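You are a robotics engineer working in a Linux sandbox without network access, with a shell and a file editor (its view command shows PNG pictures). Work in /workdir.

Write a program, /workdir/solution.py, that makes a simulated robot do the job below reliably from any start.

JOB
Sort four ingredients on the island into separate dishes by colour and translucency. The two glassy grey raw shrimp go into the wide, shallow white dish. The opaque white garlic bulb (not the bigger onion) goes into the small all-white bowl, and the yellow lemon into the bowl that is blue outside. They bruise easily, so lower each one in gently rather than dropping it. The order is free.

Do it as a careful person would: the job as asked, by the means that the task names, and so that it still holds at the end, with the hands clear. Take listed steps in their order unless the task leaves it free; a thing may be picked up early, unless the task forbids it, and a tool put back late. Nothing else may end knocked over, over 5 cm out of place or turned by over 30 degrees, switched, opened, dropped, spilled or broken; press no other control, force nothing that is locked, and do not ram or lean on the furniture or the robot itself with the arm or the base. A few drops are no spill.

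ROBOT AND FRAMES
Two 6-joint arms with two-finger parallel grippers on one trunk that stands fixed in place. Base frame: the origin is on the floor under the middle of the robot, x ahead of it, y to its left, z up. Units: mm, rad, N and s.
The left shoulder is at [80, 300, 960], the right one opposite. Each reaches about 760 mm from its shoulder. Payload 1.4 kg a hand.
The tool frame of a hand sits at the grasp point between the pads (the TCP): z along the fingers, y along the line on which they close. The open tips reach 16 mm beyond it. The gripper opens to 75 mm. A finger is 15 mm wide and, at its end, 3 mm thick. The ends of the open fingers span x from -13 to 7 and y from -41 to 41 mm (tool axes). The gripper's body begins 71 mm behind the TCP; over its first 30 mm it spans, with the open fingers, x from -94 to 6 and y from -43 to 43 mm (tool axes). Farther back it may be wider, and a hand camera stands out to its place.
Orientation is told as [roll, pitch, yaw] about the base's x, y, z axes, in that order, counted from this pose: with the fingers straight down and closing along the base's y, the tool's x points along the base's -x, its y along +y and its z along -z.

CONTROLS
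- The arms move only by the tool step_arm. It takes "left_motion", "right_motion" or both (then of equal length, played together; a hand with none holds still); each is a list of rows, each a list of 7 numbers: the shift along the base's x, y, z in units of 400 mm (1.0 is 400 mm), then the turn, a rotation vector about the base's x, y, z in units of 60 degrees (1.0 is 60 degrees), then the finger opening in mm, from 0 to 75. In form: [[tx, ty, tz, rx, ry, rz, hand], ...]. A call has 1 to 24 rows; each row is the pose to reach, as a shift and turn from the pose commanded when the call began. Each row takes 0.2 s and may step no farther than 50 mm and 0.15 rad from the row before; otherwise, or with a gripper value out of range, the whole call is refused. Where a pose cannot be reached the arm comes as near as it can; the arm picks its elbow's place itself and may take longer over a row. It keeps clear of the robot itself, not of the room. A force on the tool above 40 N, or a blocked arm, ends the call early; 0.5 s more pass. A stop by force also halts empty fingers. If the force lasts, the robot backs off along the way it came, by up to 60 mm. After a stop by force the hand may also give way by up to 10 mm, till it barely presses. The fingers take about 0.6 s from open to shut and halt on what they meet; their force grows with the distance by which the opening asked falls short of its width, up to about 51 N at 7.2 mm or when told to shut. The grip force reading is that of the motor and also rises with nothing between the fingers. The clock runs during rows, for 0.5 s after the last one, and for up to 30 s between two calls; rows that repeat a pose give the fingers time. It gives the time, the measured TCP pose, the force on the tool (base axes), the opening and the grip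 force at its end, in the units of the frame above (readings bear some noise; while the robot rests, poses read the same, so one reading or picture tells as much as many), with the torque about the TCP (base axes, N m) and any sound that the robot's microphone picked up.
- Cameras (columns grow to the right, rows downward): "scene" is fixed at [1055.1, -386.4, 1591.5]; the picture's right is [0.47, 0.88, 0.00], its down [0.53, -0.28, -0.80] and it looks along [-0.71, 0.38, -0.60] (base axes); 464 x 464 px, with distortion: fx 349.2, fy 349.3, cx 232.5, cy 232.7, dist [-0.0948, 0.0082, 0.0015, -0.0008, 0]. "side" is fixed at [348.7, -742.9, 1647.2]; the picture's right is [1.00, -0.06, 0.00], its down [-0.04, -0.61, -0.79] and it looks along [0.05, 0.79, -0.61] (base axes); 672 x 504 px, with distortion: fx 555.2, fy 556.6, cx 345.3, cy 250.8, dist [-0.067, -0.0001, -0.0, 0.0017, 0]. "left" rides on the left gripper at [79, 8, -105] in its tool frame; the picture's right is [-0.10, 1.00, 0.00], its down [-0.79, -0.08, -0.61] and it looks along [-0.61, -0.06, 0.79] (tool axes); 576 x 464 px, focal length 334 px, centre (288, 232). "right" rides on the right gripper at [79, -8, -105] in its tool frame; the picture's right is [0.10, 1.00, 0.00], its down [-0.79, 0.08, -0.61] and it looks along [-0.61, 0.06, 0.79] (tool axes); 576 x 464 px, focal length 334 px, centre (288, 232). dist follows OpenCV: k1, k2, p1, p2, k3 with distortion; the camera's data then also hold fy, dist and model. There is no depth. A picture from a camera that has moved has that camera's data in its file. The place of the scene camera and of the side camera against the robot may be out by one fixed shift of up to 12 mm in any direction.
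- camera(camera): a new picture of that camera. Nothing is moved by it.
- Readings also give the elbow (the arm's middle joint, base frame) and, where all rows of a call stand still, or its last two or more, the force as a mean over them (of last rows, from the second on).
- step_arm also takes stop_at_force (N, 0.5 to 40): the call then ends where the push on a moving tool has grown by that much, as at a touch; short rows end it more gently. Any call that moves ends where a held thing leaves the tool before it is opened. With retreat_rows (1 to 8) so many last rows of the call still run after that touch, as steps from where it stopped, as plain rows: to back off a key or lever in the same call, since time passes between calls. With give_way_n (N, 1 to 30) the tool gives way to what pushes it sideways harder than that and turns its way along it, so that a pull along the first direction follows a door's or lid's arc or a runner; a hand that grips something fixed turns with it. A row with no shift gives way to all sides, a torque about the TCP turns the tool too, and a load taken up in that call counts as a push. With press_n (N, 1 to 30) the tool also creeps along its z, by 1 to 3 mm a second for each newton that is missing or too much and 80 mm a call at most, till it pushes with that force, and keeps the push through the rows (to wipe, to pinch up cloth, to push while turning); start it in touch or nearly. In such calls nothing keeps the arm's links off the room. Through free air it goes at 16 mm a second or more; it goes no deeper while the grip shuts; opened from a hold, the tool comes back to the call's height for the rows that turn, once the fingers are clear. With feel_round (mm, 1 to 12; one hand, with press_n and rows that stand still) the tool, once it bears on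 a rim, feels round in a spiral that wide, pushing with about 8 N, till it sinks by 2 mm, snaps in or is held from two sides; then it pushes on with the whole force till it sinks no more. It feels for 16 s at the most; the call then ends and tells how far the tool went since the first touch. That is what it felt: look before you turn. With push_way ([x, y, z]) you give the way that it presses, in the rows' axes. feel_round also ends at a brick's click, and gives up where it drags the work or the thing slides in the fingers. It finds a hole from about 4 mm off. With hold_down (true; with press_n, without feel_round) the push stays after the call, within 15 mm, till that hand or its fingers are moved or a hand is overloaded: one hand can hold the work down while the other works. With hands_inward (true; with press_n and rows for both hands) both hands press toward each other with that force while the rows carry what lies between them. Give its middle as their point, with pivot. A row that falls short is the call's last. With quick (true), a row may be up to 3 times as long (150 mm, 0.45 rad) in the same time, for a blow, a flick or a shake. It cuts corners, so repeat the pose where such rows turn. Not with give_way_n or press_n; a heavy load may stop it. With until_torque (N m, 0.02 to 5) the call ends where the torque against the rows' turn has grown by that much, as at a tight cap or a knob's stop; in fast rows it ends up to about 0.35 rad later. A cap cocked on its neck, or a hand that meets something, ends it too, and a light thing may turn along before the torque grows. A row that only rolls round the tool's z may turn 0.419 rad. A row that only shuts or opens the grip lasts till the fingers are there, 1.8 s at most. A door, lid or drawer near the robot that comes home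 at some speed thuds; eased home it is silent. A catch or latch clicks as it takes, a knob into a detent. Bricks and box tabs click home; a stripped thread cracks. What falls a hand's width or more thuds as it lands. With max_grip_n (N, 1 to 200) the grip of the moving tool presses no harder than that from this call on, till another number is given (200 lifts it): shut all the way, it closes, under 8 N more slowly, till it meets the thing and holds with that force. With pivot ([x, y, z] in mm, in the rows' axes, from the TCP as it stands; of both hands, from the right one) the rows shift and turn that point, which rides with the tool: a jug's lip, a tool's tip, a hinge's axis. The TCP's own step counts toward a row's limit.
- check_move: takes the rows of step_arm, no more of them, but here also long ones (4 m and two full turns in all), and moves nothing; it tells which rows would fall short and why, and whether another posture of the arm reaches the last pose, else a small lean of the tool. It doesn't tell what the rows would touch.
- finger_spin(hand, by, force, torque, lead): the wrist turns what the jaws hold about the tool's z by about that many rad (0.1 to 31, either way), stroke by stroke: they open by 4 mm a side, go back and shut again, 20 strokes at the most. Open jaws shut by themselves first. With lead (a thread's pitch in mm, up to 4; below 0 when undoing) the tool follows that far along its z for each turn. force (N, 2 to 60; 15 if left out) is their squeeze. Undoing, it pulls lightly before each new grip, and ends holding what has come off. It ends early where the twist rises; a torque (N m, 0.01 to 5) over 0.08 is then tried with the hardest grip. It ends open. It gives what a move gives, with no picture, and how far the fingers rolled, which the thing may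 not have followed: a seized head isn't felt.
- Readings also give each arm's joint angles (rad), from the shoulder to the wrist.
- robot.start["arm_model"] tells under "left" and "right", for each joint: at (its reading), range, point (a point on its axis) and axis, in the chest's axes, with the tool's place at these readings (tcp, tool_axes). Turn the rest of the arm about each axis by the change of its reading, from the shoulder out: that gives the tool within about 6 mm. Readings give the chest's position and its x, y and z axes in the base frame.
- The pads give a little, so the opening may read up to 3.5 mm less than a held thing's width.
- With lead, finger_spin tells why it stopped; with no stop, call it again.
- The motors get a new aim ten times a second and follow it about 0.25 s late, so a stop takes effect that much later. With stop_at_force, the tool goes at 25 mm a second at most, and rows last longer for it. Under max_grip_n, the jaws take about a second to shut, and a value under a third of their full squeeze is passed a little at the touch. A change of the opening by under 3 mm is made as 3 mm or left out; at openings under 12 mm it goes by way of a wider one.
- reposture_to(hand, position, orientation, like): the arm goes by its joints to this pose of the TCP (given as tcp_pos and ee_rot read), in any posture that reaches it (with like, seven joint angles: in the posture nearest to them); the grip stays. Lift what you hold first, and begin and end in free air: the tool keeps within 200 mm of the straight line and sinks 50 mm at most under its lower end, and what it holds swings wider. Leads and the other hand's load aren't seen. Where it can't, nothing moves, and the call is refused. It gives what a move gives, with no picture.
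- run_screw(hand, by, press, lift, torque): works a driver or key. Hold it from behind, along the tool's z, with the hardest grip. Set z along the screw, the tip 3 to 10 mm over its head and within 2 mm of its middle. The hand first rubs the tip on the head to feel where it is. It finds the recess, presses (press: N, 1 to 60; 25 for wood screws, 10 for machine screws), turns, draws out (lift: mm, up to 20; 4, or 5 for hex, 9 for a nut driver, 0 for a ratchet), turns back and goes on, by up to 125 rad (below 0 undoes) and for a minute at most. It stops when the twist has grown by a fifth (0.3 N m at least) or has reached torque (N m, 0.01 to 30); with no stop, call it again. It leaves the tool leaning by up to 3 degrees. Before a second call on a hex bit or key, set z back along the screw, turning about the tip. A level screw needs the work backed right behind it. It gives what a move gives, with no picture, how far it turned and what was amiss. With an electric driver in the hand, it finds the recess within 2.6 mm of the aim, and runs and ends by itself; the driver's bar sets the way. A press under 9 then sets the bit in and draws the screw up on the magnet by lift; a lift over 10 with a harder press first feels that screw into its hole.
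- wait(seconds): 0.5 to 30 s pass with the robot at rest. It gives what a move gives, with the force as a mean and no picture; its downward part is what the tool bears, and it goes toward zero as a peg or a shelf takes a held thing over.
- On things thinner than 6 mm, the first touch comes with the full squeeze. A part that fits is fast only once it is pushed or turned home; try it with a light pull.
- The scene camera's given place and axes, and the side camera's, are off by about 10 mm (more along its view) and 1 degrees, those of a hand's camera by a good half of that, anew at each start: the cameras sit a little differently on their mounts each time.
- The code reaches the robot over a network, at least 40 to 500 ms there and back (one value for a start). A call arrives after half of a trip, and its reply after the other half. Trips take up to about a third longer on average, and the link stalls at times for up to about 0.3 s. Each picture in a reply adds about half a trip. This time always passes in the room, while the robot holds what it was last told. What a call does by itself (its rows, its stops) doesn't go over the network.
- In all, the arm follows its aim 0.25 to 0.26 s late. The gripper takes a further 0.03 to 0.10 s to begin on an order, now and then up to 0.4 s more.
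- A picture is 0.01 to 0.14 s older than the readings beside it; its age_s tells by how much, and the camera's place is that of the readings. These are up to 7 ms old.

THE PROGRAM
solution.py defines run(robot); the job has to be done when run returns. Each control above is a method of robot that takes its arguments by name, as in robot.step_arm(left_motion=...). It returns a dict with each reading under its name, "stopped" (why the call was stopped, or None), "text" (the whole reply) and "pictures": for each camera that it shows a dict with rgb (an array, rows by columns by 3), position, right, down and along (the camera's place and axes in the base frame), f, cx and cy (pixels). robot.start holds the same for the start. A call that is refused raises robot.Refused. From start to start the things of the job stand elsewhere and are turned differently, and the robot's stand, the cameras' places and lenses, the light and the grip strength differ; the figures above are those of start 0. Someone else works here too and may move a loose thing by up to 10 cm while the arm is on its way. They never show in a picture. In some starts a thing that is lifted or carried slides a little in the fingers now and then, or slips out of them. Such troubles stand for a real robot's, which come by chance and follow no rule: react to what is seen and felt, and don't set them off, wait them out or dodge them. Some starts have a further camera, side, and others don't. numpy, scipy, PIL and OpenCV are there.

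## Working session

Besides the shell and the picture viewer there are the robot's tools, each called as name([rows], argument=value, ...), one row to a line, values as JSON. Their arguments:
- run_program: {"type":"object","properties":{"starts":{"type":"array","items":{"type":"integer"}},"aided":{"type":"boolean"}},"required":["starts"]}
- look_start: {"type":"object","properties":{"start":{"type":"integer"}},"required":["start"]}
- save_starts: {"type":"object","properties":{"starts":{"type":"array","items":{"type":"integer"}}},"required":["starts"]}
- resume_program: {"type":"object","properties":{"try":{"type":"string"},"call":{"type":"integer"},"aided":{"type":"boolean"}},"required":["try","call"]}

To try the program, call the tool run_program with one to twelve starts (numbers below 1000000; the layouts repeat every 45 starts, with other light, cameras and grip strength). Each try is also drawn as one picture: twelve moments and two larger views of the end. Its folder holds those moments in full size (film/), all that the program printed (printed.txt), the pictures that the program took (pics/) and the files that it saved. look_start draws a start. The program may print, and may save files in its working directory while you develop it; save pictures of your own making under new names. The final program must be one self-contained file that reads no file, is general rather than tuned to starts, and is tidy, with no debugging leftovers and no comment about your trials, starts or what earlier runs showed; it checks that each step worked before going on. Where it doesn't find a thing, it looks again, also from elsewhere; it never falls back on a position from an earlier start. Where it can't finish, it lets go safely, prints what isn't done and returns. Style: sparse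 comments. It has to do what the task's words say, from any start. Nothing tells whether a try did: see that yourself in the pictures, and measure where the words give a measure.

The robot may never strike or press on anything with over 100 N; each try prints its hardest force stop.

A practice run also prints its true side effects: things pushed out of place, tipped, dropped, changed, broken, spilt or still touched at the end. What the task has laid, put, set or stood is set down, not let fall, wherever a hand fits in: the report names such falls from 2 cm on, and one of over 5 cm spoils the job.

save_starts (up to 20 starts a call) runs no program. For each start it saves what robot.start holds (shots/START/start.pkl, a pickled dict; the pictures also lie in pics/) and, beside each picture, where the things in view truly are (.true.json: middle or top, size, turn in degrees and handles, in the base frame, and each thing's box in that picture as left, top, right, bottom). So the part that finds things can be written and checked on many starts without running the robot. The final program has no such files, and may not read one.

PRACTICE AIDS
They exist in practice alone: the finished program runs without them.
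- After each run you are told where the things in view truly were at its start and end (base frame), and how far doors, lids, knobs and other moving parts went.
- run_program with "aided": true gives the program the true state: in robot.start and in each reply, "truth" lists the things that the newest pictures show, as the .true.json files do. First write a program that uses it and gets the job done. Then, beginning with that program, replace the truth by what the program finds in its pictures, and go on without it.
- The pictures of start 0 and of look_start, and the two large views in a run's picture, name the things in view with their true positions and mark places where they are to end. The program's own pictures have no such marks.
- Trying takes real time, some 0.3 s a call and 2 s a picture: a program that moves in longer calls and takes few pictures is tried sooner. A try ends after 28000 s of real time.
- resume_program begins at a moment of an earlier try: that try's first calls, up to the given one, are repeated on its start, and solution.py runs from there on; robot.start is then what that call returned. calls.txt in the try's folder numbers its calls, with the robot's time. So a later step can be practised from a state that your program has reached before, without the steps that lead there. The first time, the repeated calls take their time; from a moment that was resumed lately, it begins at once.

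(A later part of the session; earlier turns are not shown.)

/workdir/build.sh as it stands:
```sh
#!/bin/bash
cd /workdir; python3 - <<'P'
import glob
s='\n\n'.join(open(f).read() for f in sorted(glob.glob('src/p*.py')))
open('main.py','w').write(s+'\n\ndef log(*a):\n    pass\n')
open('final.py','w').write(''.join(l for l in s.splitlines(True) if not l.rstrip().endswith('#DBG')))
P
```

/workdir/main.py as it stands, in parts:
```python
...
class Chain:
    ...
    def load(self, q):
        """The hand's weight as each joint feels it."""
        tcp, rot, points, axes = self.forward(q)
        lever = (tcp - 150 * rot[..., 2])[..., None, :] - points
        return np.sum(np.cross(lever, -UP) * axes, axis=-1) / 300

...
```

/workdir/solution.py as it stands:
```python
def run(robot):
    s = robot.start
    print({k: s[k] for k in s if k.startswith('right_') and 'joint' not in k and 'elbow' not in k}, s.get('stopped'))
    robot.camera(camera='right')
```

```bash
cd /workdir; ls runs/028_start109/pics; cat src/p4*.py
```

```text
116_right.json
116_right.png
# ---------------------------------------------------------------- planning

@dataclass
class Recipe:
    """Where a kind of ingredient goes and how it is gripped."""
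    count: int
    vessel: str
    opening: float
    force: float
    widths: tuple
    standoff: float


RECIPES = {
    "lemon": Recipe(1, "blue bowl", 75.0, 14.0, (44.0, 69.0), 55.0),
    "garlic": Recipe(1, "white bowl", 75.0, 12.0, (34.0, 66.0), 52.0),
    "shrimp": Recipe(2, "dish", 36.0, 7.0, (11.8, 28.0), 32.0),
}
PUSH, SHUT = 70.0, 3.0


@dataclass
class Target:
    """A pose of the hand, the joint angles for it, and those for a short way before it."""
    pos: np.ndarray
    rot: np.ndarray
    q: np.ndarray
    before: np.ndarray
    spot: np.ndarray
    cost: float


def cheapest_first(cost, size):
    """The options of finite cost, in batches."""
    order = np.argsort(cost)[:np.isfinite(cost).sum()]
    return [order[first:first + size] for first in range(0, len(order), size)]


def grip_spots(thing):
    """Spots where the pads may take the thing, the hand's yaw for each, and its cost."""
    if thing.kind == "shrimp":
        index, half, skew = combinations(np.arange(2, 5), (0, np.pi), (-0.2, 0, 0.2))
        spine = SHAPES["shrimp"].middles @ thing.rot.T
        along = spine[index + 1] - spine[index - 1]
        yaws = np.arctan2(along[:, 1], along[:, 0]) + half + skew
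        return thing.pos + spine[index], yaws, 2.0 * np.abs(index - 3) + 15 * np.abs(skew)
    if thing.kind == "lemon":
        half, skew = combinations((0, np.pi), (-0.2, -0.1, 0, 0.1, 0.2))
        return np.tile(thing.pos, (len(half), 1)), thing.yaw + half + skew, 150 * skew ** 2
    return np.tile(thing.pos, (24, 1)), np.arange(24) * np.pi / 12, np.zeros(24)


def way_out(rot):
    """Up and back from a grip, along the faces of the pads."""
    way = UP - rot[..., 2] - rot[..., 1] * rot[..., 2:, 1]
    return way / np.linalg.norm(way, axis=-1, keepdims=True)


def plan_grip(arm, thing, vessel, obstacles, earlier=None):
    recipe, flat = RECIPES[thing.kind], thing.kind == "shrimp"
    spots, yaws, costs = grip_spots(thing)
    index, pitch, tilt, aside = combinations(np.arange(len(yaws)), np.radians(np.arange(-20, 51, 10)),
                                             np.arange(-2, 3) * (0.1 if flat else 0.16),
                                             np.arange(-1, 2) * (6 if flat else 4))
    swivel = np.abs(wrapped(yaws[index] - arm.bearing(thing.pos)))
    best_pitch = 0.2 if flat else 0.4
    cost = (costs[index] + 4 * swivel + 10 * np.abs(pitch - best_pitch) + (90 if flat else 14) * np.abs(tilt)
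            + 6 * (aside != 0))
    rot = attitude(yaws[index], pitch, tilt)
    # For a far bowl the fingers lie nearly level, so the thing has to hang from their tips to get down into it.
    stretch = 0.0 if flat else np.interp(arm.distance(vessel.xy), (620, 700), (0, 1))
    pad = (0, 0, 10) if flat else (-3 + 4 * stretch, 0, 6 * stretch)
    pos = spots[index] - rot @ pad + aside[:, None] * rot[..., 1]
    if thing.kind == "lemon":
        pos += 9 * stretch * at_height(heading(yaws[index]), 0.0)
    fingers = finger_points(recipe.opening)
    sink = placed_at(pos, rot, fingers)[..., 2].min(axis=1) - thing.bottom
    if flat:
        pos[:, 2] -= sink + 1
        cost += 2 * np.maximum(7 - thing.distance(placed_at(pos + 5 * UP, rot, fingers[fingers[:, 2] > 15])), 0)
    else:
        pos[:, 2] += np.maximum(4 - sink, 0)
        cost += np.maximum(4 - sink, 0)
    if earlier is not None:
        cost += 8 * angle_between(rot, earlier.rot)
    for failed in thing.tried:
        cost += 12 * (angle_between(rot, failed) < 0.45)

    lifts = np.linspace(0, recipe.standoff, 4)[:, None, None]
    best = None
    for batch in cheapest_first(np.where(swivel < 2.2, cost, np.inf), 80):
        if best is not None and best.cost < cost[batch[0]]:
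            break
        lifted = clearance(thing.skin() + (lifts * way_out(rot[batch]))[:, :, None], obstacles)
        batch = batch[(clearance(placed_at(pos[batch], rot[batch], fingers), obstacles) > 1)
                      & (lifted.min(axis=0) > np.minimum(lifted[0], 0) - 3)]
        if len(batch) == 0:
            continue
        q, reached = arm.solve(pos[batch], rot[batch])
        before, also = arm.solve(pos[batch] + recipe.standoff * way_out(rot[batch]), rot[batch])
        hull = arm.hull(np.linspace(q, before, 3), recipe.opening)
        room = np.minimum(clearance(hull, obstacles).min(axis=0), 4 * headroom(hull[0, :, -len(HOUSING) - 10:]) / 5)
        total = cost[batch] + 1.2 * np.maximum(16 - room, 0) + arm.strain(q) + arm.strain(before)
        total[~(reached & also & (room > 1))] = np.inf
        i = np.argmin(total)
        if total[i] < (np.inf if best is None else best.cost):
            best = Target(pos[batch[i]], rot[batch[i]], q[i], before[i], spots[index[batch[i]]], total[i])
    return best


def release_spots(arm, vessel):
    """Where in the dish the thing may be set down, and what each place costs."""
    if vessel.kind == "dish":
        offsets = np.stack(combinations(np.arange(-60, 61, 20), np.arange(-60, 61, 20)), axis=1)
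        offsets = offsets[np.linalg.norm(offsets, axis=1) < 65]
        return vessel.xy + offsets, 0.08 * np.linalg.norm(offsets - (-10, 35 * HANDS[arm.hand]), axis=1)
    short = np.arange(-16, 33, 4.0)
    return vessel.xy - short[:, None] * heading(arm.bearing(vessel.xy)), 0.1 * np.abs(short)


def plan_release(arm, vessel, obstacles, grip_pitch):
    """The lowest pose over the dish's floor at which the fingers can open."""
    held, opening = arm.held, arm.release_opening()
    spots, costs = release_spots(arm, vessel)
    index, swivel, pitch = combinations(np.arange(len(spots)), np.radians([-30, -15, 0, 15, 30]),
                                        np.radians(np.arange(0, 76, 8 if vessel.kind == "dish" else 3)))
    rot = attitude(arm.bearing(vessel.xy) + swivel, pitch)
    pos = at_height(spots[index], COUNTER) - rot @ held.pos
    skin = placed_at(pos, rot, held.skin())
    pos[:, 2] += np.max(vessel.floor(skin) - skin[..., 2], axis=1) + 3
    reached = arm.solve(pos, rot, 0.03)[1]
    height = (pos + rot @ held.pos)[:, 2]
    cost = costs[index] + height - height.min() + 4 * np.abs(swivel) + 5 * np.abs(pitch - grip_pitch)
    kept, extra = combinations(np.flatnonzero(reached), (0, 2, 4, 7, 10, 14, 19, 25, 32))
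    pos, rot, cost = pos[kept] + extra[:, None] * UP, rot[kept], cost[kept] + extra

    neighbours = [other for other in obstacles if other is not vessel]
    best = None
    for batch in cheapest_first(cost, 150):
        if best is not None and best.cost < cost[batch[0]]:
            break
        q, reached = arm.solve(pos[batch], rot[batch], 0.03)
        hull = arm.hull(q, opening)
        above_tips = hull[:, np.r_[finger_points(opening)[:, 2] < 0, np.ones(len(HOUSING) + 10, bool)]]
        room = np.min([clearance(above_tips, obstacles), clearance(hull, obstacles) + 4, headroom(above_tips) - 4,
                       clearance(placed_at(pos[batch], rot[batch], held.skin()), neighbours) - 4], axis=0)
        total = np.where(reached & (room > 2.5), cost[batch] + 2 * np.maximum(6 - room, 0) + arm.strain(q), np.inf)
        for i in np.argsort(total)[:3]:
            if total[i] >= (np.inf if best is None else best.cost):
                break
            at, axes = pos[batch[i]], rot[batch[i]]
            lift = vessel.top + 20 - placed_at(at, axes, held.skin())[:, 2].min()
            before = arm.reach(at + max(lift, 20) * UP - np.r_[6 * heading(arm.bearing(at)), 0], axes)
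            if before is not None:
                best = Target(at, axes, q[i], before, at + axes @ held.pos, total[i])
    return best


def plan_push(arm, thing, obstacles):
    """The start and the end of a stroke of the shut fingers that slides a hemmed-in thing into the open."""
    ways, skin = at_height(heading(np.arange(24) * np.pi / 12), 0.0), thing.skin()
    track = clearance(skin + np.linspace(0, PUSH, 5)[:, None, None, None] * ways[:, None], obstacles)
    free = (track.min(axis=0) > min(track[0, 0], 0) - 3) & (thing.pos[0] + PUSH * ways[:, 0] > min(thing.pos[0], 380))
    index, swivel, pitch, tilt, aside = combinations(np.flatnonzero(free), np.arange(-5, 6) * 0.4,
                                                     (-0.5, 0, 0.35, 0.65), (-0.85, -0.45, 0, 0.45, 0.85), (-8, 0, 8))
    way, rot = ways[index], attitude(arm.bearing(thing.pos) + swivel, pitch, tilt)
    behind = np.max((thing.pos - skin) @ ways.T, axis=0)[index] + 16
    pos = thing.pos - behind[:, None] * way + aside[:, None] * np.cross(UP, way) - 13 * rot[..., 2]
    fingers = finger_points(SHUT)
    tips = placed_at(pos, rot, fingers[fingers[:, 2] > 15])
    pos[:, 2] += max(thing.bottom + 2, thing.pos[2] - 12) - tips[..., 2].min(axis=1)
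    back, stroke = 60 * way_out(rot), (PUSH + 10) * way
    corners = np.array([pos + back, pos, pos + stroke, pos + stroke + back])
    cost = (-np.minimum(track[-1], 40)[index] + 2 * np.abs(swivel) + 8 * np.abs(pitch) + 8 * np.abs(tilt)
            + np.abs(aside) + 6 * (way @ np.r_[heading(arm.bearing(thing.pos)), 0]))

    best = None
    for batch in cheapest_first(cost, 200):
        if best is not None and best[0].cost < cost[batch[0]]:
            break
        batch = batch[clearance(placed_at(pos[batch], rot[batch], fingers), obstacles) > 2]
        batch = batch[arm.solve(pos[batch], rot[batch])[1]]
        hand = placed_at(np.linspace(corners[:-1, batch], corners[1:, batch], 3), rot[batch],
                         np.vstack([fingers, HOUSING]))
        room = np.min([clearance(hand, obstacles).min(axis=(0, 1)), clearance(hand[:, 0], [thing]).min(axis=0) + 4,
                       headroom(hand[0, 1, :, len(fingers):]) - 4], axis=0)
        total = np.where(room > 2, cost[batch] + 2 * np.maximum(8 - room, 0), np.inf)
        for i in np.argsort(total)[:5]:
            if total[i] >= (np.inf if best is None else best[0].cost):
                break
            at, axes = corners[:, batch[i]], rot[batch[i]]
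            q, reached = arm.solve(at, np.tile(axes, (4, 1, 1)))
            if reached.all():
                best = (Target(at[1], axes, q[1], q[0], thing.pos, total[i]),
                        Target(at[2], axes, q[2], q[3], thing.pos + PUSH * way[batch[i]], total[i]))
    return best


def plan_route(arm, goal, obstacles):
    """Postures by way of which the hand and its load get to the goal, no higher than need be."""
    def room(postures):
        points = arm.hull(postures, arm.gap)
        if arm.held is not None:
            points = np.concatenate([points, placed_at(*arm.forward(postures)[:2], arm.held.skin())], axis=1)
        return np.minimum(clearance(points, obstacles), headroom(points))

    ends = np.array([arm.q, goal])
    needed = min(16, room(ends).min() - 1)
    tcps, rots = arm.forward(ends)[:2]
    tried = []
    for height in (0, 990, 1015, 1040, 1070, 1100):
        stops = [arm.reach(at_height(tcp[:2], height), rot) for tcp, rot in zip(tcps, rots) if tcp[2] < height - 5]
        stops = [stop for stop in stops if stop is not None] + [goal]
        least = room(np.vstack([arm.path(a, b, 12.0) for a, b in zip([arm.q] + stops, stops)])).min()
        if least >= needed:
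            return stops
        tried.append((least, stops))
    return max(tried, key=lambda option: option[0])[1]
```

```bash
cd /workdir; cat t_grips.py | head -50; grep -l "left the tool\|slipped out" runs/*/log.txt | while read f; do echo "$f: $(grep -c 'left the tool' $f) $(grep 'SETBACK' $f | cut -c1-90 | tr '\n' '|')"; done | cut -c1-260
```

```text
import glob,pickle,sys,numpy as np
for d in sorted(glob.glob('runs/0*_start*')):
    if d<'runs/'+sys.argv[1]: continue
    try: L=pickle.load(open(d+'/log.pkl','rb'))
    except Exception: continue
    out=[]
    C=L['calls']
    for i,(n,k,r) in enumerate(C):
        if n=='step_arm' and 'max_grip_n' in k:
            h='left' if 'left_motion' in k else 'right'
            seq=[(C[j][2][h+'_finger_gap'],C[j][2][h+'_grasp_force']) for j in (i,i+1,i+2) if j<len(C) and C[j][0]=='step_arm']
            out.append(f"{k['max_grip_n']:.1f}{h[0]} "+'>'.join(f'{g}/{f}' for g,f in seq))
    print(d[5:],' | '.join(o for o in out))
runs/010_start49/log.txt: 3  44  83.8 SETBACK stopped in row 7 (left hand): the held thing left the tool; the commande|
runs/010_start61/log.txt: 3  45  82.2 SETBACK stopped in row 6 (right hand): the held thing left the tool; the command|
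runs/011_start64/log.txt: 4  93 158.7 SETBACK carry stopped in row 5 (right hand): the held thing left the tool; the c| 93 158.7 SETBACK stopped in row 5 (right hand): the held thing left the tool; the command|
runs/013_start64/log.txt: 4  93 158.7 SETBACK carry stopped in row 5 (right hand): the held thing left the tool; the c| 93 158.7 SETBACK stopped in row 5 (right hand): the held thing left the tool; the command|
runs/014_start64/log.txt: 4  93 158.7 SETBACK carry stopped in row 5 (right hand): the held thing left the tool; the c| 93 158.7 SETBACK stopped in row 5 (right hand): the held thing left the tool; the command|
runs/015_start66/log.txt: 4  42  72.3 SETBACK HARNESS DROP| 58 104.7 SETBACK HARNESS DROP|103 187.6 SETBACK carry HARNESS DROP|103 187.6 SETBACK HARNESS DROP|142 261.2 SETBACK carry stopped in row 7 (right hand): the held thing left the tool; the c|142 261.2 S
runs/015_start67/log.txt: 4  40  79.7 SETBACK carry HARNESS DROP| 40  79.7 SETBACK HARNESS DROP| 56 114.5 SETBACK carry HARNESS DROP| 56 114.5 SETBACK HARNESS DROP| 74 153.0 SETBACK carry HARNESS DROP| 74 153.0 SETBACK HARNESS DROP|152 324.6 SETBACK carry stop
runs/015_start69/log.txt: 5  70 135.0 SETBACK HARNESS DROP| 88 170.4 SETBACK carry HARNESS DROP| 88 170.4 SETBACK HARNESS DROP|134 264.4 SETBACK carry HARNESS DROP|134 264.4 SETBACK HARNESS DROP|153 301.1 SETBACK carry stopped in row 3 (right hand): the held t
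runs/020_start85/log.txt: 3 112 231.2 SETBACK carry stopped in row 10 (left hand): the held thing left the tool; the c|114 234.9 SETBACK carry the shrimp slipped out|114 234.9 SETBACK the shrimp slipped out|
runs/022_start90/log.txt: 4  88 163.9 SETBACK carry stopped in row 17 (left hand): the held thing left the tool; the c| 89 165.2 SETBACK stopped in row 17 (left hand): the held thing left the tool; the command|
runs/023_start95/log.txt: 3  40  79.8 SETBACK carry HARNESS DROP| 67 129.7 SETBACK carry HARNESS DROP| 68 130.9 SETBACK HARNESS DROP|129 244.8 SETBACK HARNESS DROP|177 324.5 SETBACK the lemon does not stay in place|198 348.9 SETBACK the lemon does not stay in 
runs/025_start99/log.txt: 4  72 148.8 SETBACK carry HARNESS DROP| 73 150.3 SETBACK HARNESS DROP| 90 186.9 SETBACK carry stopped in row 9 (right hand): the held thing left the tool; the c| 91 188.4 SETBACK stopped in row 9 (right hand): the held thing left the 
```

View /workdir/runs/028_start109/pics/116_right.png

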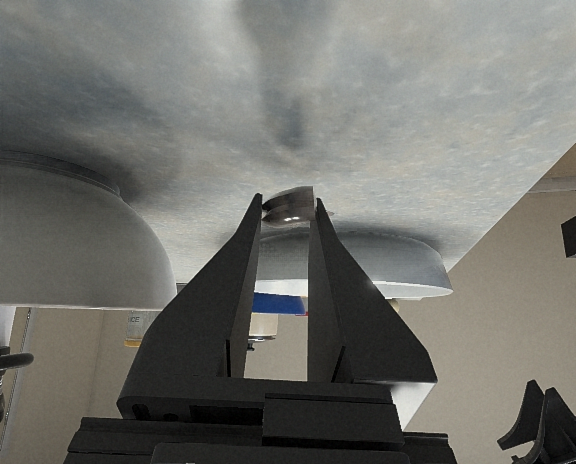

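```bash
cd /workdir; cat > t_slips.py <<'E'
import glob,pickle,sys,numpy as np
from scipy.spatial.transform import Rotation as R
rows=[]
for d in sorted(glob.glob('runs/0*_start*')):
    try: L=pickle.load(open(d+'/log.pkl','rb'))
    except Exception: continue
    C=L['calls']
    for i,(n,k,r) in enumerate(C):
        if n=='step_arm' and 'max_grip_n' in k and r is not None:
            h='left' if 'left_motion' in k else 'right'
            gap=r[h+'_finger_gap']
            asked=k[h+'_motion'][-1][6]
            seq=[];slip=None
            for j in range(i,len(C)):
                if C[j][0]!='step_arm' or C[j][2] is None or h+'_motion' not in C[j][1]: continue
                if C[j][1][h+'_motion'][-1][6]>asked+1: break
                seq.append((C[j][2][h+'_finger_gap'],C[j][2][h+'_grasp_force']))
                if C[j][2]['stopped'] and 'left the tool' in C[j][2]['stopped']: slip=len(seq); break
            rows.append((d[5:],h,k['max_grip_n'],asked,np.degrees(r[h+'_ee_rot']),r[h+'_tcp_pos'],seq,slip))
pickle.dump(rows,open('cache/slips.pkl','wb'))
for kind,lo,hi in (('shrimp',0,20),('garlic',20,40),('lemon',40,60)):
    rs=[r for r in rows if lo<=r[3]<hi]
    print(kind,len(rs),'slips',sum(r[7] is not None for r in rs))
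    for r in rs:
        if r[7] is not None: print('  ',r[0],r[1],r[2],r[3],r[4].round(),np.round(r[5]),r[6])
E
python3 t_slips.py
```

```text
Traceback (most recent call last):
  File "/workdir/t_slips.py", line 7, in <module>
    C=L['calls']
      ~^^^^^^^^^
TypeError: list indices must be integers or slices, not str
```

```bash
cd /workdir; sed -i "s/    C=L\['calls'\]/    if not isinstance(L,dict): continue\n    C=L['calls']/" t_slips.py; python3 t_slips.py
```

```text
Traceback (most recent call last):
  File "/workdir/t_slips.py", line 8, in <module>
    C=L['calls']
      ~^^^^^^^^^
KeyError: 'calls'
```

```bash
cd /workdir; sed -i "s/    if not isinstance(L,dict): continue/    if not isinstance(L,dict) or 'calls' not in L: continue/" t_slips.py; python3 t_slips.py
```

```text
shrimp 185 slips 10
   010_start49 left 4.0 0.0 [ 6. -7.  9.] [379. 443. 930.] [(15.6, 3.3), (0.0, 10.4)]
   011_start64 right 4.5 0.0 [  1. -18.  36.] [ 498. -184.  926.] [(18.6, 2.5), (18.6, 2.5), (0.0, 9.6)]
   013_start64 right 4.5 0.0 [  1. -18.  36.] [ 498. -184.  926.] [(18.6, 2.5), (18.6, 2.5), (0.0, 9.6)]
   014_start64 right 4.5 0.0 [  1. -18.  36.] [ 498. -184.  926.] [(18.6, 2.5), (18.6, 2.5), (0.0, 9.6)]
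   015_start66 right 4.5 0.0 [  0. -11. -31.] [ 468. -209.  930.] [(14.9, 5.3), (14.9, 5.7), (0.0, 16.3)]
   015_start67 left 5.8500000000000005 0.0 [ -1. -18.  17.] [521. 355. 926.] [(17.1, 7.3), (17.1, 6.9), (17.1, 7.4), (17.1, 7.2), (17.1, 7.6), (17.1, 7.2), (17.1, 6.7), (0.0, 0.1)]
   015_start69 right 4.5 0.0 [ -0. -19. -65.] [ 496. -341.  929.] [(14.8, 2.5), (14.8, 3.0), (14.8, 2.6), (14.8, 2.7), (14.8, 3.0), (14.8, 3.0), (12.1, 25.2)]
   020_start85 left 7.0 11.0 [ 0. -9. 12.] [495. 289. 926.] [(17.0, 5.3), (17.0, 4.7), (12.7, 0.0)]
   022_start90 left 7.0 11.0 [ -1. -10.  72.] [367. 238. 928.] [(19.1, 5.1), (19.1, 5.0), (15.9, 0.1)]
   025_start99 right 7.0 11.0 [ -5. -40. -30.] [ 546. -185.  924.] [(14.1, 5.9), (14.1, 6.9), (9.9, 0.0)]
garlic 46 slips 0
lemon 43 slips 1
   023_start95 left 14.0 43.2 [-23. -55.  28.] [546. 457. 980.] [(44.2, 9.8), (42.4, 0.5)]
```

```bash
cd /workdir; cat > t_slips2.py <<'E'
import pickle,numpy as np
rows=pickle.load(open('cache/slips.pkl','rb'))
for r in rows:
    if not r[6]: continue
sh=[r for r in rows if r[6] and 11<r[6][0][0]<28]
big=[r for r in rows if r[6] and r[6][0][0]>=28]
print(len(sh),len(big),sum(r[7] is not None for r in sh),sum(r[7] is not None for r in big))
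for r in sh:
    g=[s[0] for s in r[6]];f=[s[1] for s in r[6]]
    print(r[0],r[1][0],r[2],r[4].round().astype(int),round(r[5][2]),'gap',g[0],g[1] if len(g)>1 else '',g[-1],'F',f[0],min(f),'SLIP' if r[7] else '')
E
python3 t_slips2.py | awk 'NR==1 || $1>="016"' | cut -c1-110
```

```text
131 141 10 1
019_start70 l 7.0 [-14 -30  62] 936 gap 13.9 13.9 13.7 F 8.9 8.8 
019_start70 r 7.0 [  5 -38  58] 923 gap 17.6 17.6 17.6 F 7.3 7.1 
019_start71 r 7.0 [ -2 -11  28] 928 gap 17.5 17.5 17.4 F 8.9 8.0 
019_start71 l 7.0 [ -2   2 -26] 926 gap 18.5 18.5 18.2 F 6.7 5.3 
019_start72 r 7.0 [ -4 -34  38] 936 gap 16.3 16.3 16.3 F 7.1 7.0 
019_start72 l 7.0 [  0 -30 -64] 930 gap 17.9 17.9 17.9 F 5.3 4.8 
019_start73 r 7.0 [ -1 -41  21] 930 gap 16.2 16.2 16.2 F 6.8 6.3 
019_start73 l 7.0 [  1 -40 -81] 929 gap 16.5 16.5 16.5 F 7.2 6.5 
019_start74 r 7.0 [ -1 -31  26] 928 gap 15.7 15.7 15.7 F 8.0 5.5 
019_start74 l 7.0 [ -4 -12  25] 930 gap 16.5 16.4 16.4 F 7.2 6.2 
019_start75 r 7.0 [  2 -10  82] 926 gap 17.2 17.2 17.2 F 9.7 9.0 
019_start75 l 7.0 [  1  -9 -11] 927 gap 16.3 16.3 16.3 F 10.4 9.3 
020_start76 r 7.0 [  2 -10 -53] 927 gap 17.6 17.6 17.6 F 8.2 7.6 
020_start76 l 7.0 [ -1 -14 -16] 931 gap 16.9 16.2 15.3 F 9.9 6.1 
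020_start77 r 7.0 [ -2 -32  27] 931 gap 15.8 15.8 15.5 F 8.3 8.3 
020_start77 l 7.0 [  0  -8 -42] 926 gap 16.8 16.8 16.8 F 9.4 8.3 
020_start78 l 7.0 [  0 -10   8] 927 gap 16.5 16.5 16.3 F 7.1 7.1 
020_start78 r 7.0 [  1 -12 -10] 929 gap 18.9 18.9 18.6 F 7.9 7.1 
020_start79 l 7.0 [  0 -38  27] 926 gap 14.8 14.8 14.8 F 4.3 3.6 
020_start79 r 7.0 [  4 -41  24] 931 gap 16.3 16.1 16.1 F 9.1 8.7 
020_start80 r 7.0 [ -2 -14  39] 930 gap 18.7 18.7 18.7 F 4.7 4.1 
020_start80 l 7.0 [  2 -39  13] 924 gap 18.7 18.7 18.7 F 5.2 4.7 
020_start81 l 7.0 [  1 -11 -45] 929 gap 17.3 17.3 17.3 F 9.2 8.1 
020_start81 r 7.0 [  2 -10 -77] 928 gap 17.3 16.9 16.9 F 9.8 8.8 
020_start82 l 7.0 [  1 -39  32] 925 gap 15.3 15.1 14.3 F 6.6 5.5 
020_start82 r 7.0 [  3 -33  52] 932 gap 16.2 16.2 16.2 F 8.0 7.3 
020_start83 l 7.0 [ -3 -13  14] 930 gap 18.6 18.6 18.6 F 3.7 3.7 
020_start84 r 7.0 [  1 -32 -19] 933 gap 17.5 17.5 17.5 F 9.5 9.0 
020_start84 l 7.0 [  0 -13  46] 928 gap 18.9 18.9 18.9 F 4.8 3.8 
020_start85 r 7.0 [  3 -10 -62] 930 gap 17.3 17.3 17.3 F 8.3 8.0 
020_start85 l 7.0 [ 0 -9 12] 926 gap 17.0 17.0 12.7 F 5.3 0.0 SLIP
020_start85 l 7.0 [ -2 -39  -8] 924 gap 14.9 14.9 14.9 F 4.0 4.0 
021_start83 l 7.0 [ -3 -13  14] 932 gap 18.2 18.2 18.2 F 5.0 5.0 
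021_start83 r 7.0 [  1 -42 -51] 929 gap 14.4 14.4 14.4 F 10.6 9.7 
022_start83 l 7.0 [ -5 -32  36] 937 gap 18.6 18.6 18.6 F 6.3 5.8 
022_start83 r 7.0 [  1 -42 -53] 929 gap 15.2 15.2 14.8 F 6.3 5.7 
022_start86 r 7.0 [  2 -11 -32] 930 gap 16.3 16.3 16.0 F 9.0 8.7 
022_start86 l 7.0 [  3 -41  17] 930 gap 16.0 16.0 16.0 F 8.3 7.9 
022_start87 l 7.0 [  2  -9 -34] 927 gap 18.3 17.9 17.6 F 4.2 4.2 
022_start87 r 7.0 [  1 -32  24] 931 gap 15.2 15.2 14.8 F 9.8 9.4 
022_start88 r 7.0 [  0 -31  67] 930 gap 16.3 16.3 16.3 F 7.4 7.0 
022_start88 l 7.0 [ -1  -8 -10] 925 gap 16.7 16.7 16.7 F 7.1 5.6 
022_start89 r 7.0 [ 0 -8 41] 925 gap 18.7 18.7 18.0 F 4.4 4.3 
022_start89 l 7.0 [  6 -13 -78] 934 gap 16.8 16.8 15.6 F 8.3 4.1 
022_start90 l 7.0 [ -1 -10  72] 928 gap 19.1 19.1 15.9 F 5.1 0.1 SLIP
022_start90 r 7.0 [  1 -30 -39] 926 gap 15.6 15.6 15.6 F 7.4 7.1 
022_start91 l 7.0 [ -1  -8 -34] 926 gap 17.8 17.8 17.8 F 7.5 7.4 
022_start91 r 7.0 [ -4 -32  63] 932 gap 16.4 16.4 16.4 F 9.2 8.4 
022_start92 l 7.0 [ -2 -26 -22] 922 gap 15.6 15.6 15.6 F 7.4 7.1 
022_start92 r 7.0 [ -1 -31  41] 930 gap 16.1 16.1 16.1 F 8.7 8.6 
023_start93 r 7.0 [  3 -10  46] 925 gap 18.7 18.1 18.1 F 4.7 4.7 
023_start93 l 7.0 [  1 -12 -36] 929 gap 18.0 18.0 18.0 F 6.6 6.6 
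023_start94 l 7.0 [  0 -29 -42] 925 gap 16.0 16.0 16.0 F 8.4 8.2 
023_start94 l 7.0 [  2 -38  17] 921 gap 21.3 21.3 21.3 F 8.2 8.2 
023_start95 l 7.0 [  7 -32 -17] 938 gap 16.0 16.0 16.0 F 6.7 5.9 
023_start95 l 7.0 [ -2 -34  -2] 941 gap 15.7 15.7 15.7 F 9.3 9.0 
023_start97 r 7.0 [ 0 -7 23] 925 gap 18.2 18.2 18.2 F 7.6 7.6 
023_start97 l 7.0 [ -2  -9 -58] 926 gap 17.9 17.9 17.9 F 9.0 7.9 
023_start97 r 7.0 [  1 -37  37] 921 gap 14.3 14.3 14.3 F 4.5 4.2 
023_start98 l 7.0 [ 2 -8 51] 926 gap 18.5 18.5 18.5 F 5.2 5.2 
023_start98 r 7.0 [  0 -40  67] 926 gap 20.8 20.8 20.8 F 4.9 4.3 
024_start79 l 7.0 [  1 -27  42] 923 gap 19.0 19.0 19.0 F 4.9 4.9 
024_start79 r 7.0 [  5 -41  11] 930 gap 16.7 16.5 16.5 F 6.4 6.2 
024_start79 r 7.0 [  4 -41  21] 931 gap 16.5 16.5 16.5 F 4.6 4.6 
024_start79 r 7.0 [  4 -41  25] 931 gap 16.0 16.0 16.0 F 8.2 8.0 
024_start79 r 7.0 [  4 -41  26] 930 gap 16.5 16.5 16.5 F 5.9 5.6 
024_start79 r 7.0 [  4 -41  28] 930 gap 16.9 16.9 16.9 F 5.2 4.7 
024_start95 l 7.0 [  7 -32 -16] 936 gap 16.0 16.0 16.0 F 6.1 5.9 
024_start95 l 7.0 [ -4 -33  12] 942 gap 15.5 15.5 15.5 F 8.2 8.1 
024_start99 l 7.0 [ -1 -33  19] 934 gap 16.1 16.1 16.1 F 7.6 7.3 
024_start99 r 7.0 [ -2 -15  36] 923 gap 18.0 18.0 18.0 F 7.8 7.8 
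024_start99 r 7.0 [-1 -5 54] 926 gap 18.3 18.3 18.3 F 7.5 7.4 
025_start79 l 7.0 [  1 -27  45] 923 gap 18.8 18.8 18.8 F 4.7 4.7 
025_start79 r 7.0 [  4 -30   7] 931 gap 16.3 16.3 16.3 F 8.8 8.4 
025_start99 r 7.0 [ -5 -40 -30] 924 gap 14.1 14.1 9.9 F 5.9 0.0 SLIP
025_start99 l 7.0 [ -2 -33  19] 934 gap 15.6 15.6 15.6 F 9.9 9.0 
025_start99 l 7.0 [ -2 -33  18] 934 gap 15.6 15.6 15.6 F 9.7 8.8 
027_start102 r 7.0 [  0 -33  39] 935 gap 16.0 16.0 16.0 F 8.9 8.5 
027_start102 l 7.0 [  0  -2 -59] 925 gap 20.2 20.2 20.2 F 8.2 7.9 
027_start109 r 7.0 [  4 -39  65] 923 gap 20.9 20.5 21.2 F 9.7 4.7 
027_start109 l 7.0 [  1  -7 -21] 926 gap 18.0 18.0 18.0 F 5.1 4.6 
```

resume_program(try="026_start102", call=91)

```text
start 102: the program ran to its end; ended at 158 s after 1 calls; force stops 0; side effects: none; picture: runs/030_start102/film.png
truly, at the start (base frame, mm): garlic bulb middle [413.0, -199.0, 936.0], turned 89.0 degrees; cereal bowl middle [617.0, -176.0, 944.0], turned -86.0 degrees; lemon middle [521.0, 311.0, 938.0], turned -95.0 degrees; cereal bowl middle [741.0, 277.0, 944.0], turned -36.0 degrees; peeled shrimp middle [437.0, -113.0, 916.0], turned 116.0 degrees; shrimp dish middle [445.0, 65.0, 932.0], turned -172.0 degrees; peeled shrimp middle [367.0, 271.0, 916.0], turned -32.0 degrees; lid middle [460.0, -500.0, 1004.0], turned 90.0 degrees; paprika jar middle [460.0, -500.0, 960.0], turned 90.0 degrees; lid middle [490.0, -430.0, 1004.0], turned 90.0 degrees; oregano jar middle [490.0, -430.0, 960.0], turned 90.0 degrees; pepper mill middle [430.0, -650.0, 1000.0], turned 90.0 degrees; salt shaker middle [480.0, -570.0, 954.0], turned 90.0 degrees
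truly, at the end (base frame, mm): garlic bulb middle [626.0, -171.0, 944.0], turned 71.0 degrees; cereal bowl middle [617.0, -176.0, 944.0], turned -86.0 degrees; lemon middle [759.0, 273.0, 949.0], turned -23.0 degrees; cereal bowl middle [741.0, 277.0, 944.0], turned -36.0 degrees; peeled shrimp middle [513.0, -126.0, 916.0], turned 92.0 degrees; shrimp dish middle [445.0, 65.0, 932.0], turned -172.0 degrees; peeled shrimp middle [367.0, 271.0, 916.0], turned -32.0 degrees; oregano jar middle [490.0, -430.0, 960.0], turned 90.0 degrees; lid middle [490.0, -430.0, 1004.0], turned 90.0 degrees; paprika jar middle [460.0, -500.0, 960.0], turned 90.0 degrees; lid middle [460.0, -500.0, 1004.0], turned 90.0 degrees
truly, parts that move: kitchen timer's dial turns from 0 (shut) to 355 (open) degrees: 0 at the start, 0 to 0 on the way, 0 at the end
{'right_tcp_pos': [426.8, -93.6, 935.1], 'right_ee_rot': [0.01, -0.571, 0.627], 'right_ft_force': [-3.3, -2.1, 0.3], 'right_mean force': [-3.53, -2.07, -0.23], 'right_wrist_torque': [0.04, -0.02, 0.03], 'right_finger_gap': 11.5, 'right_grasp_force': 0.1} None
```

```bash
cd /workdir; ./build.sh; cmp final.py final_v5.py && echo same; cp final_v5.py solution.py; grep -c "DBG\|truth\|open(" solution.py; grep -n "#" solution.py | cut -c1-150
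```

```text
same
0
22:# An arm's unknowns and their spread: joint zeros, sag, camera shift and turn, shoulder shift.
29:# ---------------------------------------------------------------- geometry
199:# ---------------------------------------------------------------- locating the cameras
362:# ---------------------------------------------------------------- reading a picture
436:# ---------------------------------------------------------------- dishes
438:# Inner wall of each kind of dish, from the middle to the rim: radius, height over the counter.
582:# ---------------------------------------------------------------- ingredients
602:# Along a shrimp from head to tail: x, y, radius.
807:# ---------------------------------------------------------------- the gripper and what it must keep clear of
809:# Sections of a finger: z, front x, thickness.
835:# The rails, the body, the wrist, the camera's stalk and the camera.
893:# ---------------------------------------------------------------- the arms
1034:# ---------------------------------------------------------------- planning
1103:    # For a far bowl the fingers lie nearly level, so the thing has to hang from their tips to get down into it.
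1254:# ---------------------------------------------------------------- the job
1256:# Poses of the left hand from which the counter is searched: x, y, z, yaw, pitch. The right hand mirrors them.
1260:# How each further search differs from the first.
1262:# Further looks at one place: the hand's swivel, and how far short of the place it aims.
1276:    # ---- moving
1319:                # The hand rests on something: ease off.
1365:        # Close to the shoulder the hand has to look down more steeply, from lower.
1373:    # ---- looking
1393:            # The picture does not tie in with the counter: lift the hand a little, come back and take another.
1496:    # ---- handling
```

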